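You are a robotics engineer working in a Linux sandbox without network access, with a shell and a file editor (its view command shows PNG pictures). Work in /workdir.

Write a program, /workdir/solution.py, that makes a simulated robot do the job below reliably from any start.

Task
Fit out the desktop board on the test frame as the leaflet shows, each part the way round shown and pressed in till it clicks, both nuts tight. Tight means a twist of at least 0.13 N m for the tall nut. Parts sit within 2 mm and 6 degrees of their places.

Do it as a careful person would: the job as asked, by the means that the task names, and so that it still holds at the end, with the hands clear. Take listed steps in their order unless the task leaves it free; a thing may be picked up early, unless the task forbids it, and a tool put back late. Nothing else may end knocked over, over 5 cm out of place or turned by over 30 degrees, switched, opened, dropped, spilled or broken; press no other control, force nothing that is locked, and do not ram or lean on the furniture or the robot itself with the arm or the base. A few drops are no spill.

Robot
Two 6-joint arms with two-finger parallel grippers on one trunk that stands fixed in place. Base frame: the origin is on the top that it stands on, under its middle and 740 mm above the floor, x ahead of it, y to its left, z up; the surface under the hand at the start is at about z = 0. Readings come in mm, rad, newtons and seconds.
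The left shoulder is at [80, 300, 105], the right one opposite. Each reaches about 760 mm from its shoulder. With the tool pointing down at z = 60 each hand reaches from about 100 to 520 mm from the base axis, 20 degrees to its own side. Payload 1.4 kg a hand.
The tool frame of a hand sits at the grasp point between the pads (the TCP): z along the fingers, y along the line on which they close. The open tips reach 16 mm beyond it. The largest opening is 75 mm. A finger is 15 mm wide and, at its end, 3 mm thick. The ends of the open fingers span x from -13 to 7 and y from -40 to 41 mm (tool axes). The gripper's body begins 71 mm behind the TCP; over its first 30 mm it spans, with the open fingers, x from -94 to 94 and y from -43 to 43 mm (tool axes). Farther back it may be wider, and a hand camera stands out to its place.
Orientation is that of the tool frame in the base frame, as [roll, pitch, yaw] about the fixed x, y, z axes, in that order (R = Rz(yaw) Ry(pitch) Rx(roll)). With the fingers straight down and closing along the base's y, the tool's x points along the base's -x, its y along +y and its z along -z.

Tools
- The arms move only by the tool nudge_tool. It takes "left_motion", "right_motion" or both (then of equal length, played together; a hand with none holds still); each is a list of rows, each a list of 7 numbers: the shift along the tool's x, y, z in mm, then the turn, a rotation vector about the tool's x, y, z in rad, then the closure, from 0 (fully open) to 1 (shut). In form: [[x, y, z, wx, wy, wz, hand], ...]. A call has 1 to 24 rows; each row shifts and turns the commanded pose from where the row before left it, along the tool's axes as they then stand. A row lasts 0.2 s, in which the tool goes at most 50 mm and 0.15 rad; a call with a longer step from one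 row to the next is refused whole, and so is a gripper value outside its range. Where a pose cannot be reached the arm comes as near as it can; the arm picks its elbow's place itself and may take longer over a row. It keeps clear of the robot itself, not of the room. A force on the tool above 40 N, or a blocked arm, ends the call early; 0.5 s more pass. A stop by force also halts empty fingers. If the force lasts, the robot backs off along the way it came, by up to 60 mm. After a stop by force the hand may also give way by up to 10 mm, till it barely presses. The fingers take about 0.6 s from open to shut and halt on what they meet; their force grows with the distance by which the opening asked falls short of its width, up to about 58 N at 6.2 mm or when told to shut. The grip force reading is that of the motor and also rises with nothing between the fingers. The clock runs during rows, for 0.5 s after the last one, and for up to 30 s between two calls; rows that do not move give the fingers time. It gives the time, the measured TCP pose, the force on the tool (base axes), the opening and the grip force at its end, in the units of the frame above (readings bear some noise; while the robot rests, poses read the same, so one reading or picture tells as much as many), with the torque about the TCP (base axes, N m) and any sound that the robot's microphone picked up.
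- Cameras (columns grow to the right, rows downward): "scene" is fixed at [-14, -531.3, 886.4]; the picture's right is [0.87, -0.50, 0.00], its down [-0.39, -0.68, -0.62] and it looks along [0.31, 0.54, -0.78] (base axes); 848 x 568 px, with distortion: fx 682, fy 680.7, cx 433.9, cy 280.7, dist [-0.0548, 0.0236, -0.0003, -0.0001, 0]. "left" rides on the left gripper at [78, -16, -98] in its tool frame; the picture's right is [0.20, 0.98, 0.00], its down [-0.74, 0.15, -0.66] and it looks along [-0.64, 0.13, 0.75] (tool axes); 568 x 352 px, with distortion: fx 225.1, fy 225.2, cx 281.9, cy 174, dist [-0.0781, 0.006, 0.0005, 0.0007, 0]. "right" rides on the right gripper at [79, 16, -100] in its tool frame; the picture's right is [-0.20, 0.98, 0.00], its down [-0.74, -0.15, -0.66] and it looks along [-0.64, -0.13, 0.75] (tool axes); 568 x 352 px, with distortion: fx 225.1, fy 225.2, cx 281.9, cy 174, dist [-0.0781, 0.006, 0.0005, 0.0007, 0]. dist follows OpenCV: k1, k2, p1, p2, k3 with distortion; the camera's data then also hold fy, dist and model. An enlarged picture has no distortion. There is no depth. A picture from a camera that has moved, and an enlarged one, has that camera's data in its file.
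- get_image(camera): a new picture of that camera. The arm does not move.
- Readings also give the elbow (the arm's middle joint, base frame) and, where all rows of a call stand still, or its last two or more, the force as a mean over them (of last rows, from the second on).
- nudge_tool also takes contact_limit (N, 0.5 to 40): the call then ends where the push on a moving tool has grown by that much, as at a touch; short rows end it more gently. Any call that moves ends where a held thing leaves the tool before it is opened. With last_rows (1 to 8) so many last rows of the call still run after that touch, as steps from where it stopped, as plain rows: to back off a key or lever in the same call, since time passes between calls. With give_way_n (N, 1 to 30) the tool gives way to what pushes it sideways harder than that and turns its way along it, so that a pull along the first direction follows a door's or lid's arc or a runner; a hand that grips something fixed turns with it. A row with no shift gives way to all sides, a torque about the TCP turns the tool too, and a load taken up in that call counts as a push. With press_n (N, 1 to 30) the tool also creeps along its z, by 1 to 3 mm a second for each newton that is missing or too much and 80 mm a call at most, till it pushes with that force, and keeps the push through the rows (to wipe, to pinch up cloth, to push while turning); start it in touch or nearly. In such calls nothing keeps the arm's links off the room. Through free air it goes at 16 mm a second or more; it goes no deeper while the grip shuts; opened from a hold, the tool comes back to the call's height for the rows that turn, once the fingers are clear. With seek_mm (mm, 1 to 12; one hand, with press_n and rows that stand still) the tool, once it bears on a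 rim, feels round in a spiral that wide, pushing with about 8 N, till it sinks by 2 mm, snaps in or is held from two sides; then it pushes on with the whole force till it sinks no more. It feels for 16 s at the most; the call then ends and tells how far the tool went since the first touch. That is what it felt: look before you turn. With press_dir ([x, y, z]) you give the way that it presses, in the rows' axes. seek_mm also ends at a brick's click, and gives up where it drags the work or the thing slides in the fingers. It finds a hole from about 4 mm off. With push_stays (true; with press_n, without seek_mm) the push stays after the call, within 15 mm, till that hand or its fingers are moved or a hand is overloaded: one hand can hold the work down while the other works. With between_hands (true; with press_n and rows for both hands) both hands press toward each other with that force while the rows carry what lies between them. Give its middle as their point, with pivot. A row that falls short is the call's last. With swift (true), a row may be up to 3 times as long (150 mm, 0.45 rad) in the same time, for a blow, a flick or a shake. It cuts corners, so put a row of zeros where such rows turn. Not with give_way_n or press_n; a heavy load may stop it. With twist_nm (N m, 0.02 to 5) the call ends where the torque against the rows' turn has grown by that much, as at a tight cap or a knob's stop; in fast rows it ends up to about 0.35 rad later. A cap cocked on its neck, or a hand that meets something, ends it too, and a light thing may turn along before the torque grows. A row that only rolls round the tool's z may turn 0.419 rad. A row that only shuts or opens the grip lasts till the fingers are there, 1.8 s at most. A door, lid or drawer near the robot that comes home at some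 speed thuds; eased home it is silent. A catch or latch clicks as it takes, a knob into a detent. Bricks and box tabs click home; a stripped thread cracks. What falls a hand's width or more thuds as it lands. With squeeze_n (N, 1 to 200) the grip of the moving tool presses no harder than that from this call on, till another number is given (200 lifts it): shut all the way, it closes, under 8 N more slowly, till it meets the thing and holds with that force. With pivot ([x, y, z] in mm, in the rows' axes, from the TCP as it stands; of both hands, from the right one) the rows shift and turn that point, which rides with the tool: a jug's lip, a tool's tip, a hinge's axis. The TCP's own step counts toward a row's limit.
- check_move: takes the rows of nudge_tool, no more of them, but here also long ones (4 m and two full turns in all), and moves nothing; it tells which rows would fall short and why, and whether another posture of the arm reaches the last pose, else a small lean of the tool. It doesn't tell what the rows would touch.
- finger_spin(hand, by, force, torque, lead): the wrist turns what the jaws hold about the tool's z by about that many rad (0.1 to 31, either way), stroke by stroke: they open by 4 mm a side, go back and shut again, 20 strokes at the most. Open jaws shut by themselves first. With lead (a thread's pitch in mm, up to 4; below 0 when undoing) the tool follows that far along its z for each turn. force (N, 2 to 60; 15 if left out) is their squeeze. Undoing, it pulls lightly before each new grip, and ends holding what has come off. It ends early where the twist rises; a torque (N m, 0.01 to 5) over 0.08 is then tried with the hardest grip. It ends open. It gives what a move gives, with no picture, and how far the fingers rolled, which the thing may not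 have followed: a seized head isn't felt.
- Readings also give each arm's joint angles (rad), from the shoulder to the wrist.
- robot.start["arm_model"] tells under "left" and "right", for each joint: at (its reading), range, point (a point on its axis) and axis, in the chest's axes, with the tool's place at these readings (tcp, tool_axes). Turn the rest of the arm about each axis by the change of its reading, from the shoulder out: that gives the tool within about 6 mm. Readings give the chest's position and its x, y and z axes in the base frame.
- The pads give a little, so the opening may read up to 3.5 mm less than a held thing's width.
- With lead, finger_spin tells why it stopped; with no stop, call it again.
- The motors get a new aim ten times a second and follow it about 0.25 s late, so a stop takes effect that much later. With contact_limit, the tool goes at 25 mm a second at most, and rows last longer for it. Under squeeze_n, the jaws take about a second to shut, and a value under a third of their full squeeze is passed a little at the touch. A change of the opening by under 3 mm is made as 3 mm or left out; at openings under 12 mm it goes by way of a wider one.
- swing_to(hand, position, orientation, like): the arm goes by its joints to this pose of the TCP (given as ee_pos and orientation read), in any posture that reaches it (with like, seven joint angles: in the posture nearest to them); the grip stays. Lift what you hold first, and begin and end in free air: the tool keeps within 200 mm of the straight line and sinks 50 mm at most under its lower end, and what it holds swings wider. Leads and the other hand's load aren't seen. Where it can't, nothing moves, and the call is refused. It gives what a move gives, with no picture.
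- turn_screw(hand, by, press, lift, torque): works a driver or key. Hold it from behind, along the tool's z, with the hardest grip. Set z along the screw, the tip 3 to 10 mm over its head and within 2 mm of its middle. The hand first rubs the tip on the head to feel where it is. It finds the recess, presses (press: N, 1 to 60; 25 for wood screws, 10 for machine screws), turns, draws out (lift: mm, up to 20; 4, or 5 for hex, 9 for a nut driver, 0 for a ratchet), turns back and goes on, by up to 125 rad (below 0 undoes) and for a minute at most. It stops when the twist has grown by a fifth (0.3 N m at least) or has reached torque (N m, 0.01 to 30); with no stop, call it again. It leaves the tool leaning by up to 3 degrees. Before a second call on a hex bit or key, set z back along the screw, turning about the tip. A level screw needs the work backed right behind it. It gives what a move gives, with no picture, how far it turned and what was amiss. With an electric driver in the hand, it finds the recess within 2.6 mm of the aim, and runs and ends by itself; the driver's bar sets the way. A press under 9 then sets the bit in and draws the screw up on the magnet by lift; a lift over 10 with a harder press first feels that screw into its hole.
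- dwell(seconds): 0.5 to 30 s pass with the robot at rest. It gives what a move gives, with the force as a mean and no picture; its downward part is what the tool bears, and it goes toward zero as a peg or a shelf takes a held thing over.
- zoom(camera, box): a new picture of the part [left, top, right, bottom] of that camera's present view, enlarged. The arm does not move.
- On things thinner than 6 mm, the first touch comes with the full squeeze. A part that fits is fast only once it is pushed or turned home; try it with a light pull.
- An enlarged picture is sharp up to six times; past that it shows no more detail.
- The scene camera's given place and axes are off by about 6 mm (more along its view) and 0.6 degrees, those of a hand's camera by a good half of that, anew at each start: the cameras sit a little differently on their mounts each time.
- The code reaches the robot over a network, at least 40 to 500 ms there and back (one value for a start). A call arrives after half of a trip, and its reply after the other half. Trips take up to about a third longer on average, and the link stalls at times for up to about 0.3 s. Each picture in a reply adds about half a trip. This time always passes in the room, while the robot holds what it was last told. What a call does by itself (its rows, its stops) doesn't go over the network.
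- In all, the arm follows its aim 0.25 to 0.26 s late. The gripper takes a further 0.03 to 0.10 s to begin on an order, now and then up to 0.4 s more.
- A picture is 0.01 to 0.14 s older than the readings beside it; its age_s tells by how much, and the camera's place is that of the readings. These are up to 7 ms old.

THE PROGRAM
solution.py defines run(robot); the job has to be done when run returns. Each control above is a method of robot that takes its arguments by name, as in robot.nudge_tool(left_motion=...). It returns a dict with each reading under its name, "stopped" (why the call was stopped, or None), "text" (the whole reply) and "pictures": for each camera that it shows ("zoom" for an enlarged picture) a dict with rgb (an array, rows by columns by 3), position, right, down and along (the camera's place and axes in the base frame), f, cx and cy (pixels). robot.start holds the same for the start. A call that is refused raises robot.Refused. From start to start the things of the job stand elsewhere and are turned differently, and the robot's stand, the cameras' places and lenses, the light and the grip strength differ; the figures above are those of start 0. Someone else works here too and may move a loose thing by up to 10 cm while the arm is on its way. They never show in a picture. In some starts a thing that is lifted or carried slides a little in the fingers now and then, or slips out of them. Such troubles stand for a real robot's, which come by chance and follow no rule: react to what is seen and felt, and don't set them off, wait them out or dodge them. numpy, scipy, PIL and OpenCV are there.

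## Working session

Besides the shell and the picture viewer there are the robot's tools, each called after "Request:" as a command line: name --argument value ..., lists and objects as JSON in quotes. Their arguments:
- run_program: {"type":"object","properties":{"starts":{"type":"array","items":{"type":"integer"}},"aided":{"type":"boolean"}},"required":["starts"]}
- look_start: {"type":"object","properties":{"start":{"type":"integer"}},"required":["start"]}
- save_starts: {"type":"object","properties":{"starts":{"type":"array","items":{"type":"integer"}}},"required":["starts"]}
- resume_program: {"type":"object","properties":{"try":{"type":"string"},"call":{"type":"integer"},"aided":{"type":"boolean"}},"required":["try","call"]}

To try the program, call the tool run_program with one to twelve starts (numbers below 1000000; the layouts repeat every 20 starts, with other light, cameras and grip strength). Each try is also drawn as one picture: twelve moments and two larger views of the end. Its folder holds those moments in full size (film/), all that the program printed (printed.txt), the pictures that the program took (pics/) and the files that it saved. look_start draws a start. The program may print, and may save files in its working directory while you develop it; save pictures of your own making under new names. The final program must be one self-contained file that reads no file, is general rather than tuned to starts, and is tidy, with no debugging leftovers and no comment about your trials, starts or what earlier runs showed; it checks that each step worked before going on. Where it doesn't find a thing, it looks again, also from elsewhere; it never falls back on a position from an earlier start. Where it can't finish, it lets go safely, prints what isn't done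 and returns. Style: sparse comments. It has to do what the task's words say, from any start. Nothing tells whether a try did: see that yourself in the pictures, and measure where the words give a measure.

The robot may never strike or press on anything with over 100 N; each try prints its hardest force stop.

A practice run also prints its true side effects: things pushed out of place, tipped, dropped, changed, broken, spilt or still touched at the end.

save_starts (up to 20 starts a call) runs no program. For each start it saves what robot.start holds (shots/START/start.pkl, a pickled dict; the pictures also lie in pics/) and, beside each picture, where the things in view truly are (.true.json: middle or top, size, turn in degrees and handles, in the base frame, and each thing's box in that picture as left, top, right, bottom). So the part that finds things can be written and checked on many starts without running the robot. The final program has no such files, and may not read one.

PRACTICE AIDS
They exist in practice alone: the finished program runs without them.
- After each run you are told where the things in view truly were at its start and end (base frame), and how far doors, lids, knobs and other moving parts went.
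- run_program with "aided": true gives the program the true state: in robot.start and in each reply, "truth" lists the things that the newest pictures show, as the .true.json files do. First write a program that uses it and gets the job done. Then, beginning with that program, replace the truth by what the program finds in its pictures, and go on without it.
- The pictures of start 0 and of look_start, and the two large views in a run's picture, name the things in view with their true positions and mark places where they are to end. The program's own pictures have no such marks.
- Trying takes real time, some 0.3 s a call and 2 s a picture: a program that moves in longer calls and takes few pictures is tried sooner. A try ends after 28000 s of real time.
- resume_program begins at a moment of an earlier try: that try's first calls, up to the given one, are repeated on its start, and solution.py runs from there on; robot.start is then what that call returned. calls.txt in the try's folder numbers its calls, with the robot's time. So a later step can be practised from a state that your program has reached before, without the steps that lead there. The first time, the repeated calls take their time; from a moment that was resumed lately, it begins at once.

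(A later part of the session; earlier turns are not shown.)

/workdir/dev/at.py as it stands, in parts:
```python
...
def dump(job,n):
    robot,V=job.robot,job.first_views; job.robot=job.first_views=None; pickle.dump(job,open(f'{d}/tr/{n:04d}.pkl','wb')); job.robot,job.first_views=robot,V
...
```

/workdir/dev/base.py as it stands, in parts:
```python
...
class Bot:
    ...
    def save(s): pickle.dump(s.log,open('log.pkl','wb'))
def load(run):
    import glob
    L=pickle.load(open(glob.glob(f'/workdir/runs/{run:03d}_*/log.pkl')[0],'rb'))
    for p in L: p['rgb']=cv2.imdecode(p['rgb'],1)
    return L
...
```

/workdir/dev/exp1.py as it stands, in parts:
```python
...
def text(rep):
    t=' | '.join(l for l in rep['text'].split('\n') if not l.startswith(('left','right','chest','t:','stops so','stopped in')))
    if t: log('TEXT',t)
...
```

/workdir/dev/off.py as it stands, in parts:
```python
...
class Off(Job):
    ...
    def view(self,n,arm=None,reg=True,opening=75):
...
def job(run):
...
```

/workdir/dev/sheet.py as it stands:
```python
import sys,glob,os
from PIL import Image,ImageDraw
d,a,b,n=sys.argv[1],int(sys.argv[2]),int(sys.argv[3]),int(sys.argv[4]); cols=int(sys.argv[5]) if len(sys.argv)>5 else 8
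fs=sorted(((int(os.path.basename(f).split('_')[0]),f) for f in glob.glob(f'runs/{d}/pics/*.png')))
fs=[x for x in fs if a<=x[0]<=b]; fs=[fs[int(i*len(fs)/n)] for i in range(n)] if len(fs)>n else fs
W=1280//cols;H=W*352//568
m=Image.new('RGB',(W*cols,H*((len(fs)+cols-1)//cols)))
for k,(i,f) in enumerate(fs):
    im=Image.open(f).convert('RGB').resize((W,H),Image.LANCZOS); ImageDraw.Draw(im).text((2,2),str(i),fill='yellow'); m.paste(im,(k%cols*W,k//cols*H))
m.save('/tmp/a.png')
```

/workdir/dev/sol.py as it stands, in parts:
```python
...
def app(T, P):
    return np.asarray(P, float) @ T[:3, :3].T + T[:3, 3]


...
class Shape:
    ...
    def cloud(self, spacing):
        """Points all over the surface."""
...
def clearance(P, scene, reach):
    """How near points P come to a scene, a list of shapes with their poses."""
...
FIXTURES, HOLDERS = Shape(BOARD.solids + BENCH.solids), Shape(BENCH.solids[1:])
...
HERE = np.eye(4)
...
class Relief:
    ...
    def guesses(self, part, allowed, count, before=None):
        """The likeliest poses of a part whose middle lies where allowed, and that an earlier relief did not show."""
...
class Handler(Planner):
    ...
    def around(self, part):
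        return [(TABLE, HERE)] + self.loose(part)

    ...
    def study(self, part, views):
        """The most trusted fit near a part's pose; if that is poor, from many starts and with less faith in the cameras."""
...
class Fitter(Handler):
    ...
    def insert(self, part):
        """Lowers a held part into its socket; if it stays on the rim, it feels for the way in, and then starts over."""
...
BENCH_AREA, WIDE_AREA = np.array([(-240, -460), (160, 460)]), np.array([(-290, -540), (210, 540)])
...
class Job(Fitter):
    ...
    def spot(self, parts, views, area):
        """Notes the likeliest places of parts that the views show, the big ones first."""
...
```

View /tmp/a.png

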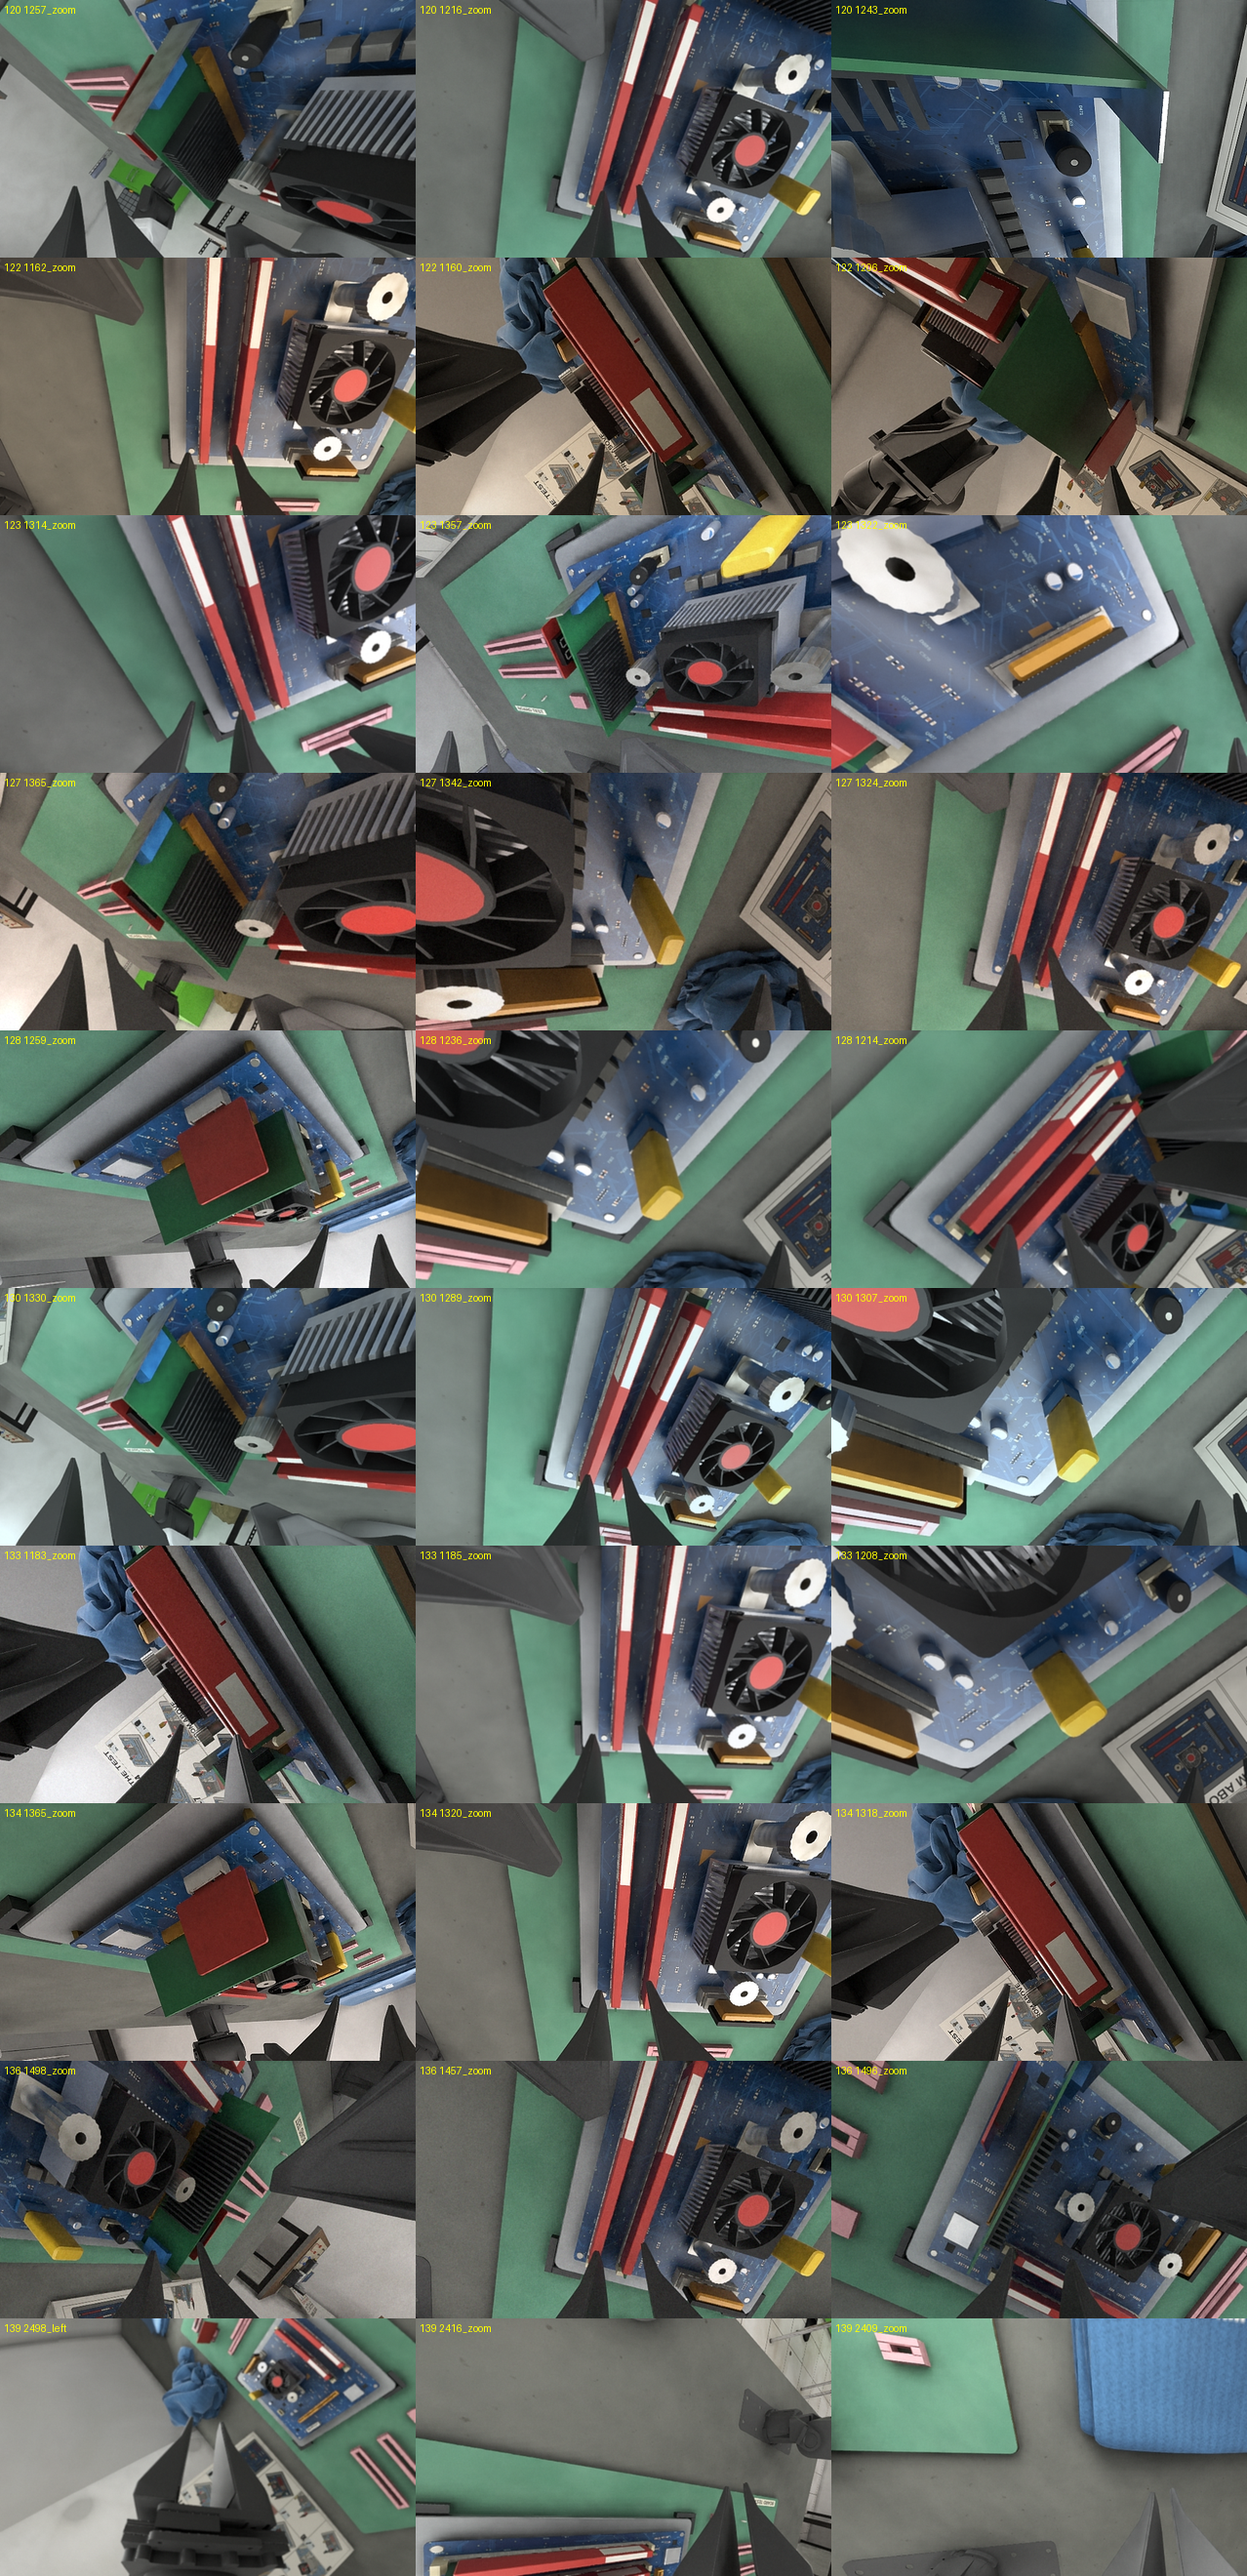

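View /workdir/runs/034_start139/film.png

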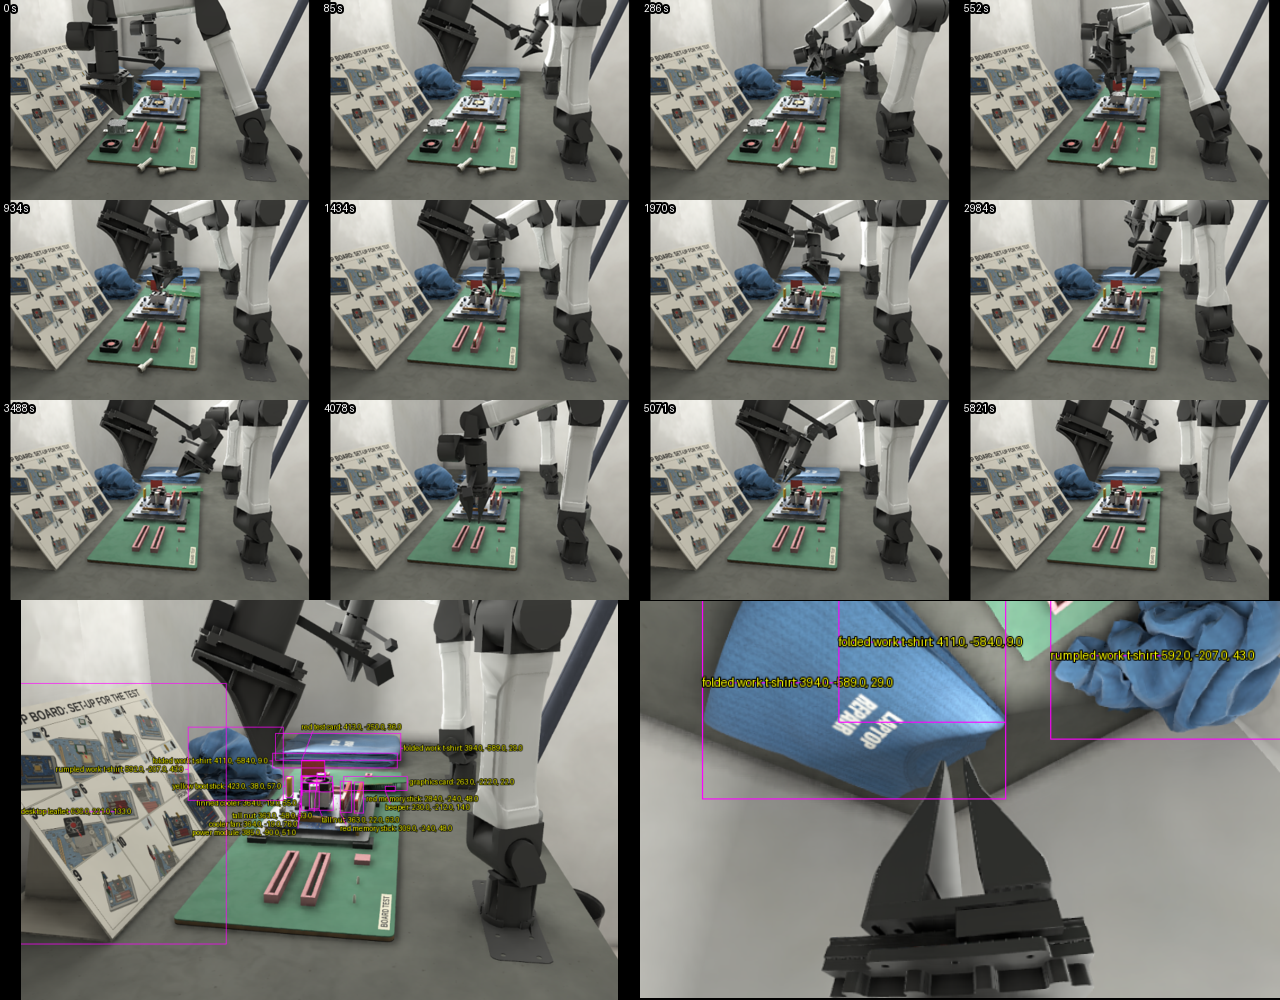

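```bash
cd /workdir; cat > /tmp/w139.py <<'E'
import sys,json,glob,os
import numpy as np
from PIL import Image,ImageDraw
fs=sorted((int(os.path.basename(f).split('_')[0]),f) for f in glob.glob('runs/034_start139/pics/*.json'))
lo,hi,step,N=map(int,sys.argv[1:5])
sel=[]
for n,f in fs:
    if not lo<=n<=hi: continue
    p=json.load(open(f)); pos=np.array(p['position'])-[355,0,30]; al=np.array(p['along'])
    P=np.array([-105,-205,-15.])-pos
    z=P@al
    if z<=0: continue
    u=p['f']*(P@np.array(p['right']))/z+p['cx']; v=p['f']*(P@np.array(p['down']))/z+p['cy']
    if 40<u<528 and 20<v<332 and pos[1]<-60: sel.append((n,f))
print([n for n,f in sel])
keep=[];last=-100
for n,f in sel:
    if n-last>=step: keep.append((n,f)); last=n
keep=keep[:N]
cols=5;W=256;H=159
m=Image.new('RGB',(W*cols,H*((len(keep)+cols-1)//cols)))
for k,(i,f) in enumerate(keep):
    im=Image.open(f[:-5]+'.png').convert('RGB').resize((W,H),Image.LANCZOS); ImageDraw.Draw(im).text((2,2),str(i),fill='yellow'); m.paste(im,(k%cols*W,k//cols*H))
m.save('/tmp/a.png')
E
python3 /tmp/w139.py 1050 1700 4 35; cat src/k_fit.py
```

```text
[1050, 1086, 1088, 1090, 1092, 1094, 1096, 1117, 1119, 1121, 1124, 1126, 1128, 1193, 1203, 1205, 1215, 1221, 1223, 1225, 1227, 1237, 1249, 1251, 1253, 1256, 1258, 1260, 1262, 1264, 1266, 1268, 1283, 1285, 1287, 1289, 1292, 1294, 1299, 1308, 1310, 1312, 1315, 1386, 1395, 1397, 1560, 1562, 1569, 1571]


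# ---------------------------------------------------------------- fitting parts

# A row's turn of a nut, how far the thread takes it in that turn, and the twist that counts as tight.
STROKE, LEAD, TIGHT = 0.143, 0.016, 0.25


class Fitter(Handler):
    """Brings held parts into their sockets, presses them home and tightens the nuts."""
    eyes = ()

    @staticmethod
    def foot(part):
        """Points around the part's foot, from its socket's rim up to where it hovers."""
        P = part.shape.cloud(part.shape.radius / 3)
        P = P[P[:, 2] < 9] * [1, 1, 0]
        return np.vstack([app(part.above(height), P) for height in (part.entry, part.entry + 10)])

    def watch(self, part, blur=1.2):
        """Measures a part at its socket."""
        part.spread = widen(part.spread, 0.3 * blur, 0.008 * blur)
        points = [np.vstack([part.outline(), self.foot(part)]), self.foot(part)]
        if not any(self.sight(part, self.eyes, points, [30, 5], b, 0.5).good for b in (blur, 4)):
            raise Trouble(f"the {part.name} is not seen at its socket")
        return part.offset()

    def second_eye(self, arm, part):
        """Brings the other hand's camera to where it sees the socket from another side."""
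        own, self.eyes = unit((arm.tool @ arm.eye)[:3, 3] - part.seat[:3, 3]), [arm]
        later = arm.joints(part.above(part.drop) @ part.grip.G) if part.holder else None
        with suppress(Trouble):
            self.aim(arm.other, part, self.foot(part),
                     lambda ways, q: 3 * (ways @ own) ** 2 + 3 * (ways[:, 2] - 0.45) ** 2, later)
            self.eyes = self.arms

    def stands(self, part):
        """Whether fresh looks from two sides show a part in its socket."""
        arm = self.nearer_arm(part.seat[:3, 3])
        self.park(arm.other)
        self.aim(arm, part, part.outline(), lambda ways, q: 4 * (ways[:, 2] - 0.75) ** 2)
        self.second_eye(arm, part)
        with suppress(Trouble):
            self.watch(part, 2.5)
            return part.entered()
        return False

    def fit_for_socket(self, part):
        """The best grip, as seen from the seat, that a held part's present one amounts to."""
        for _, grip in self.endings(part):
            return grip
        raise Trouble(f"the {part.name} has shifted in the fingers")

    def hover(self, part):
        """Carries the part over its socket."""
        arm, grip = part.holder, self.fit_for_socket(part)
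        part.grip, part.spread = grip, widen(np.zeros((6, 6)), 1.0, 0.03)
        self.park(arm.other)
        self.travel(arm, arm.joints(part.above(part.entry + 24) @ grip.G))
        self.check_hold(part)
        self.fit_for_socket(part)
        part.spread = widen(part.spread, 1.5, 0.03)
        self.second_eye(arm, part)

    def steer(self, part, height):
        """Lines a held part up with its socket, at a height over its seat."""
        arm = part.holder
        for k in range(9):
            aside, above, lean = self.watch(part, 1.2 if k > 1 else 2.5)
            if aside < 0.6 + 0.04 * k * k and lean < 0.02 + 0.001 * k * k and abs(above - height) < 2.5 + 0.2 * k:
                return
            if not k:
                self.fit_for_socket(part)
            T = part.above(height) @ part.grip.G
            if k > 1 and aside < 2.5:
                T[:2, 3] -= 0.45 * (part.seat - part.T)[:2, 3]
            self.descend(arm, T)
        raise Trouble(f"the {part.name} does not line up with its socket")

    def headroom(self, part):
        """How far a held part can sink till it is low enough to be dropped, or the fingertips meet the socket."""
        return min(part.offset()[1] - part.drop, self.posture(part.holder).cloud[:, 2].min() - part.seat[2, 3])

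    def insert(self, part):
        """Lowers a held part into its socket; if it stays on the rim, it feels for the way in, and then starts over."""
        arm = part.holder
        for _ in range(4):
            self.steer(part, part.entry + 3)
            for seeking in False, True:
                if part.drop:
                    self.line(arm, shift(0, 0, -0.5 - self.headroom(part)) @ arm.tool, 1)
                elif seeking:
                    self.press(arm, 9, 8, seek_mm=2.5)
                else:
                    self.press(arm, 6, 6 + int(part.entry / 2))
                if part.clicks:
                    part.T, part.planted = part.seat, True
                    return
                aside, above, _ = self.watch(part, 2.5)
                part.planted = part.entered() or bool(part.drop) and aside < 1 and self.headroom(part) < 1.2
                if part.planted:
                    return
                if aside > 3:
                    break
            self.line(arm, shift(0, 0, max(part.entry + 6 - above, 4)) @ arm.tool, 2)
        raise Trouble(f"the {part.name} does not enter its socket")

    def push(self, part, arm, most):
        """Wiggles the part off any rim, presses ever harder till it clicks, and takes the push off again."""
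        clicks = part.clicks
        if part.offset()[1] > 3:
            self.press(arm, 8, 16, 1.5 * UP[np.argmin(part.shape.high[:2])])
        for force in 14, 22, 30:
            if force <= most and part.clicks == clicks:
                self.press(arm, force, 8)
        with suppress(Trouble):
            for _ in range(most - 30):
                if part.clicks != clicks or norm(arm.force) > most - 4:
                    break
                self.line(arm, shift(0, 0, -1.5 if most <= 40 else -7) @ arm.tool, 0.6 if most <= 40 else 4)
        self.press(arm, 1, 6)

    def shove(self, part, grips, most):
        """Takes hold of a part that stands in its socket, sets it upright and pushes it down."""
        options = [(cost, arm, grip) for arm in self.arms
                   for cost, grip in self.options(arm, part, part.T, grips, True, 4)]
        if not options:
            raise Trouble(f"no hand can take hold of the {part.name}")
        _, arm, grip = min(options, key=lambda option: option[0])
        upright, askew = swing(part.T[:3, 2], EZ), part.askew()
        self.grasp(part, arm, grip)
        if askew:
            self.line(arm, turned(arm.tool, upright, part.T[:3, 3]), 0.5)
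        self.push(part, arm, most)
        self.let_go(part)
        self.eyes = [arm]

    def fingertips(self, part, spot):
        """The arm and the pose for pressing on a spot with shut fingers."""
        leans = [rx(a) @ ry(b) for a, b in itertools.product(np.arange(-4, 5) * 0.13, repeat=2)]
        R = (np.array(leans)[:, None] @ rz(np.arange(12) * PI / 6) @ ry(PI)).reshape(-1, 3, 3)
        T = pose(R, spot) @ shift(-0.7, 0, -TIP)
        q = np.array([arm.joints(T) for arm in self.arms])
        cost = 8 * (1 - R[:, 2, 2] ** 2) + [arm.strain(j) + 0.1 * abs(j[:, 5]) for arm, j in zip(self.arms, q)]
        for k in np.argsort(cost, None)[:200]:
            i, j = divmod(k, len(T))
            if cost[i, j] < np.inf and Posture(self.arms[i], q[i, j], 0).room(self.scene(part), 3) > 2:
                return self.arms[i], T[j]
        raise Trouble(f"no fingertip can press the {part.name}")

    def poke(self, part, most):
        """Presses on the middle of a part's top."""
        spot = part.shape.high[2] * EZ
        arm, T = self.fingertips(part, app(part.T, spot))
        self.park(arm.other)
        self.jaws(arm, 0)
        self.travel(arm, arm.joints(shift(0, 0, 20) @ T))
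        self.eyes = [arm]
        for height in 8, 1:
            self.watch(part, 2)
            self.line(arm, pose(T[:3, :3], app(part.T, spot) + height * EZ) @ shift(-0.7, 0, -TIP), 2)
        self.push(part, arm, most)
        self.line(arm, shift(0, 0, 30) @ arm.tool, 6)
        self.second_eye(arm, part)

    def sweep(self, part):
        """An arm, and the tool's poses in a nut's frame for the longest clockwise stroke it can make."""
        G = pose(rz(-STROKE * np.arange(44)) @ ry(PI), 33 * EZ) @ shift(1, 0, -TIP)
        scene, costs = self.scene(part), []
        for arm in self.arms:
            Q = arm.joints(part.seat @ G)
            costs.append([cost if cost < np.inf and Posture(arm, q, 28).room(scene, 2) > 1 else np.inf
                          for q, cost in zip(Q, arm.strain(Q))])
        for length in 25, 19, 13, 8:
            strokes = (np.arange(len(G))[:, None] + np.arange(length)) % len(G)
            total = np.array(costs)[:, strokes].sum(-1)
            i, k = np.unravel_index(total.argmin(), total.shape)
            if total[i, k] < np.inf:
                return self.arms[i], G[strokes[k]]
        raise Trouble("no hand can turn the nut")

    def tighten(self, part):
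        """Runs a nut down stroke by stroke, till it twice withstands a firm twist."""
        arm, G = self.sweep(part)
        self.park(arm.other)
        self.jaws(arm, 28)
        self.travel(arm, arm.joints(shift(0, 0, STANDOFF) @ part.above(part.offset()[1]) @ G[0]))
        self.eyes, stops = [arm], 0
        to_go = self.watch(part, 2.5)[1]
        self.line(arm, part.above(to_go + 10) @ G[0], 4)
        for _ in range(700 // len(G)):
            height = self.watch(part, 1.5)[1]
            if stops == 2 or not part.entered():
                break
            self.line(arm, part.above(height) @ G[0], 2)
            self.jaws(arm, 0, squeeze_n=200 if min(height, to_go) < 1.2 else 15)
            if not 13 < arm.opening < 20:
                raise Trouble("the nut is not between the fingers")
            poses = [part.above(height - 0.3 - LEAD * k) @ T for k, T in enumerate(G)]
            resisted = "torque" in str(self.follow(arm, poses[1:], twist_nm=TIGHT)["stopped"])
            reached = int(np.argmin([gap(arm.tool, T)[1] for T in poses]))
            to_go -= LEAD * reached
            if not resisted or height > 1.5:
                stops = 0
            elif not stops or reached * STROKE < 1.2:
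                stops += 1
            self.jaws(arm, 28)
            self.follow(arm, [shift(0, 0, min(1 + k, 4)) @ T for k, T in enumerate(poses[reached::-1][:24])])
        self.line(arm, shift(0, 0, STANDOFF) @ arm.tool, 6)
        if stops < 2 or height > 1.5 or not part.entered():
            raise Trouble("the nut does not come tight")
```

View /tmp/a.png

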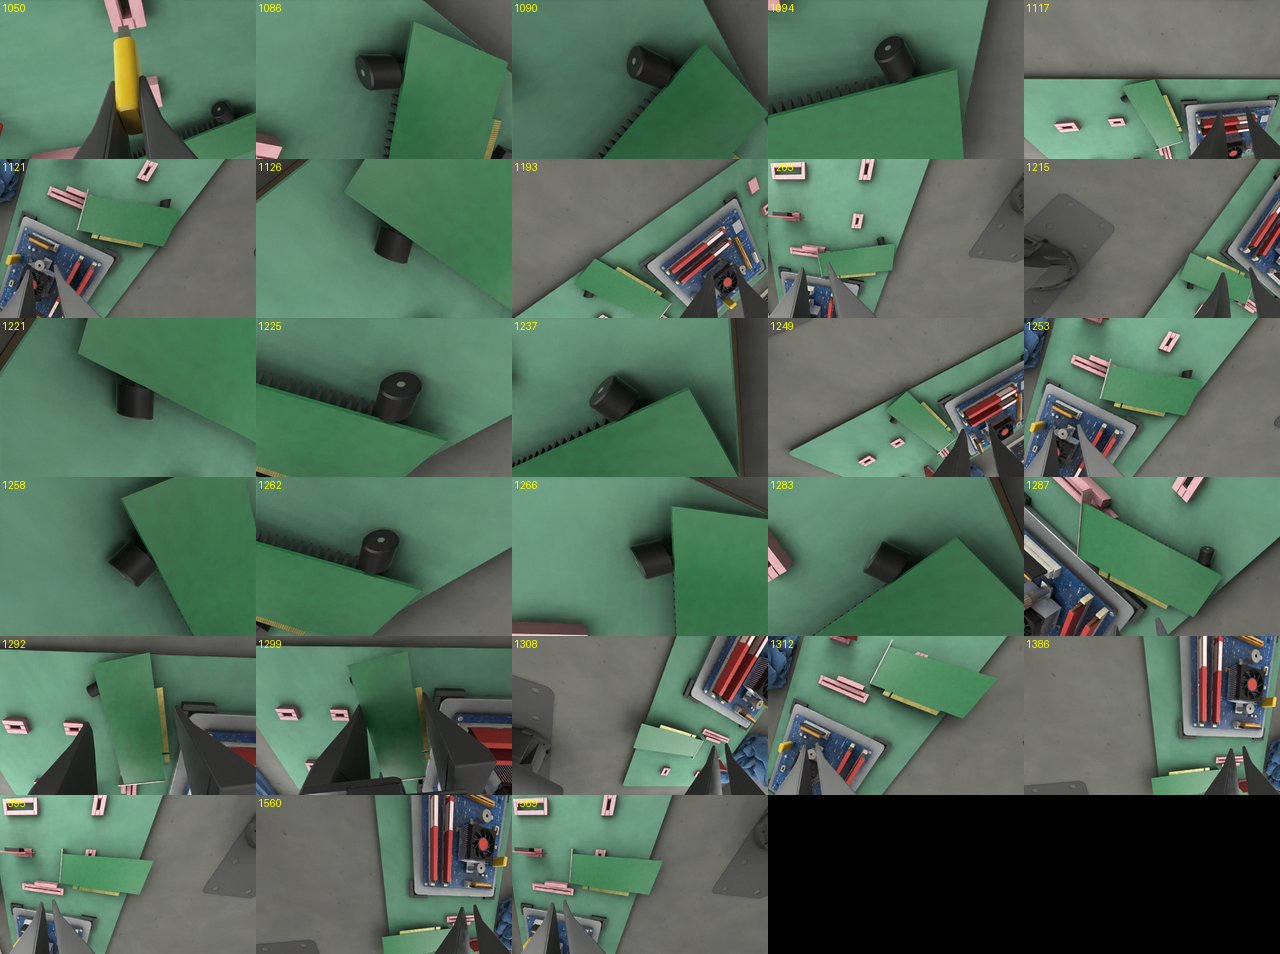

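```bash
cd /workdir; ls runs/034_start139/pics | grep -v zoom | grep png | tr '\n' ' '; cat > /tmp/s139.py <<'E'
import sys,json; sys.path.insert(0,'/workdir/dev')
import off
from det import *
r=off.job('034_start139')
r.spot(r.things,r.views,BENCH_AREA)
for p in r.things: print(p.name,[app(T,p.shape.centre).round().tolist() for T in [p.T]+p.guesses if T is not None][:4])
for p in r.things[:9]: p.T=p.seat.copy(); p.planted=p.done=True
b=r.things[9]; r.current=b
pickle.dump([(p.T,p.guesses) for p in r.things],open('/tmp/T139.pkl','wb'))
for a,c in ((1086,1088),(1090,1092),(1094,1096),(1126,1128)):
  for T in [b.T]+b.guesses[:2]:
    T0=b.T; b.T=T
    V=[r.view(n,r.right,reg=False) for n in (a,c)]
    f=r.study(b,V); b.T=T0
    room=clearance(app(f.T,b.shape.cloud(4)),r.around(b)+[(FIXTURES,HERE)],20)
    print(a,app(f.T,b.shape.centre).round(1),f.T[:3,2].round(2),f't{f.trust:.2f} e{f.edges:.2f} c{f.colours:.2f} room {room:.1f}',flush=True)
E
python3 /tmp/s139.py
```

```text
000_left.png 000_right.png 000_scene.png 003_left.png 009_left.png 038_right.png 043_right.png 1305_left.png 1483_left.png 161_right.png 1654_left.png 1802_left.png 1981_left.png 2158_left.png 2327_left.png 235_right.png 2498_left.png 401_left.png processor [[-95.0, 175.0, -12.0], [-91.0, 175.0, -19.0], [-95.0, 174.0, -16.0], [-93.0, 173.0, -12.0]]
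cooler [[100.0, 207.0, -4.0], [100.0, 207.0, -4.0]]
nut [[-80.0, 396.0, -20.0], [-24.0, 386.0, -19.0], [-80.0, 396.0, -20.0], [-25.0, 387.0, -18.0]]
nut [[-24.0, 386.0, -19.0], [-25.0, 387.0, -18.0], [-94.0, 96.0, -5.0], [-15.0, 402.0, -7.0]]
fan [[85.0, 315.0, -14.0], [84.0, 315.0, -15.0], [84.0, 300.0, -10.0]]
memory stick [[17.0, 250.0, -6.0], [-34.0, 250.0, -4.0], [14.0, 250.0, -5.0], [-34.0, 250.0, -5.0]]
memory stick [[-34.0, 250.0, -4.0], [-34.0, 250.0, -5.0], [-37.0, 261.0, -19.0]]
power module [[98.0, -301.0, -3.0]]
boot stick [[-69.0, -314.0, 3.0]]
beeper [[-118.0, -210.0, -9.0], [-118.0, -210.0, -11.0], [-119.0, -211.0, -10.0], [138.0, -203.0, -18.0]]
graphics card [[-78.0, -173.0, -10.0], [-59.0, -165.0, -11.0], [-8.0, 248.0, -13.0], [-44.0, -161.0, -14.0]]
test card [[58.0, -249.0, 6.0], [58.0, -244.0, 8.0]]
1086 [-122.2 -211.5  -19.5] [-0.78 -0.02 -0.62] t0.46 e0.46 c0.63 room -4.0
1086 [-122.8 -211.4  -20.8] [-0.76 -0.03 -0.65] t0.42 e0.46 c0.69 room -4.0
1086 [-122.6 -211.5  -20.1] [-0.77 -0.03 -0.63] t0.44 e0.46 c0.66 room -3.9
1090 [-123.8 -211.6  -20.9] [-0.78 -0.05 -0.62] t0.44 e0.48 c0.68 room -3.9
1090 [-123.4 -211.4  -19.9] [-0.8  -0.05 -0.6 ] t0.47 e0.47 c0.64 room -4.0
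1090 [-123.9 -211.7  -21. ] [-0.78 -0.06 -0.62] t0.46 e0.49 c0.68 room -3.9
1094 [-116.1 -214.   -12.4] [-0.41 -0.33 -0.85] t0.33 e0.33 c0.60 room -3.6
1094 [-120.4 -210.3  -14.7] [ 0.46 -0.89  0.03] t0.62 e0.62 c0.56 room 0.8
1094 [-122.4 -211.1  -21.3] [0.95 0.11 0.3 ] t0.46 e0.46 c0.52 room -3.9
1126 [-119.6 -216.9  -12.6] [ 0.1   0.12 -0.99] t0.41 e0.41 c0.73 room -3.1
1126 [-120.8 -210.   -14.9] [ 0.47 -0.88  0.01] t0.59 e0.59 c0.62 room 0.6
1126 [-119.6 -217.5  -16.3] [-0.27 -0.22 -0.94] t0.41 e0.41 c0.58 room -3.9
```

```bash
cd /workdir; python3 dev/sheet.py 034_start139 1745 1803 24 6
```

```text
(no output)
```

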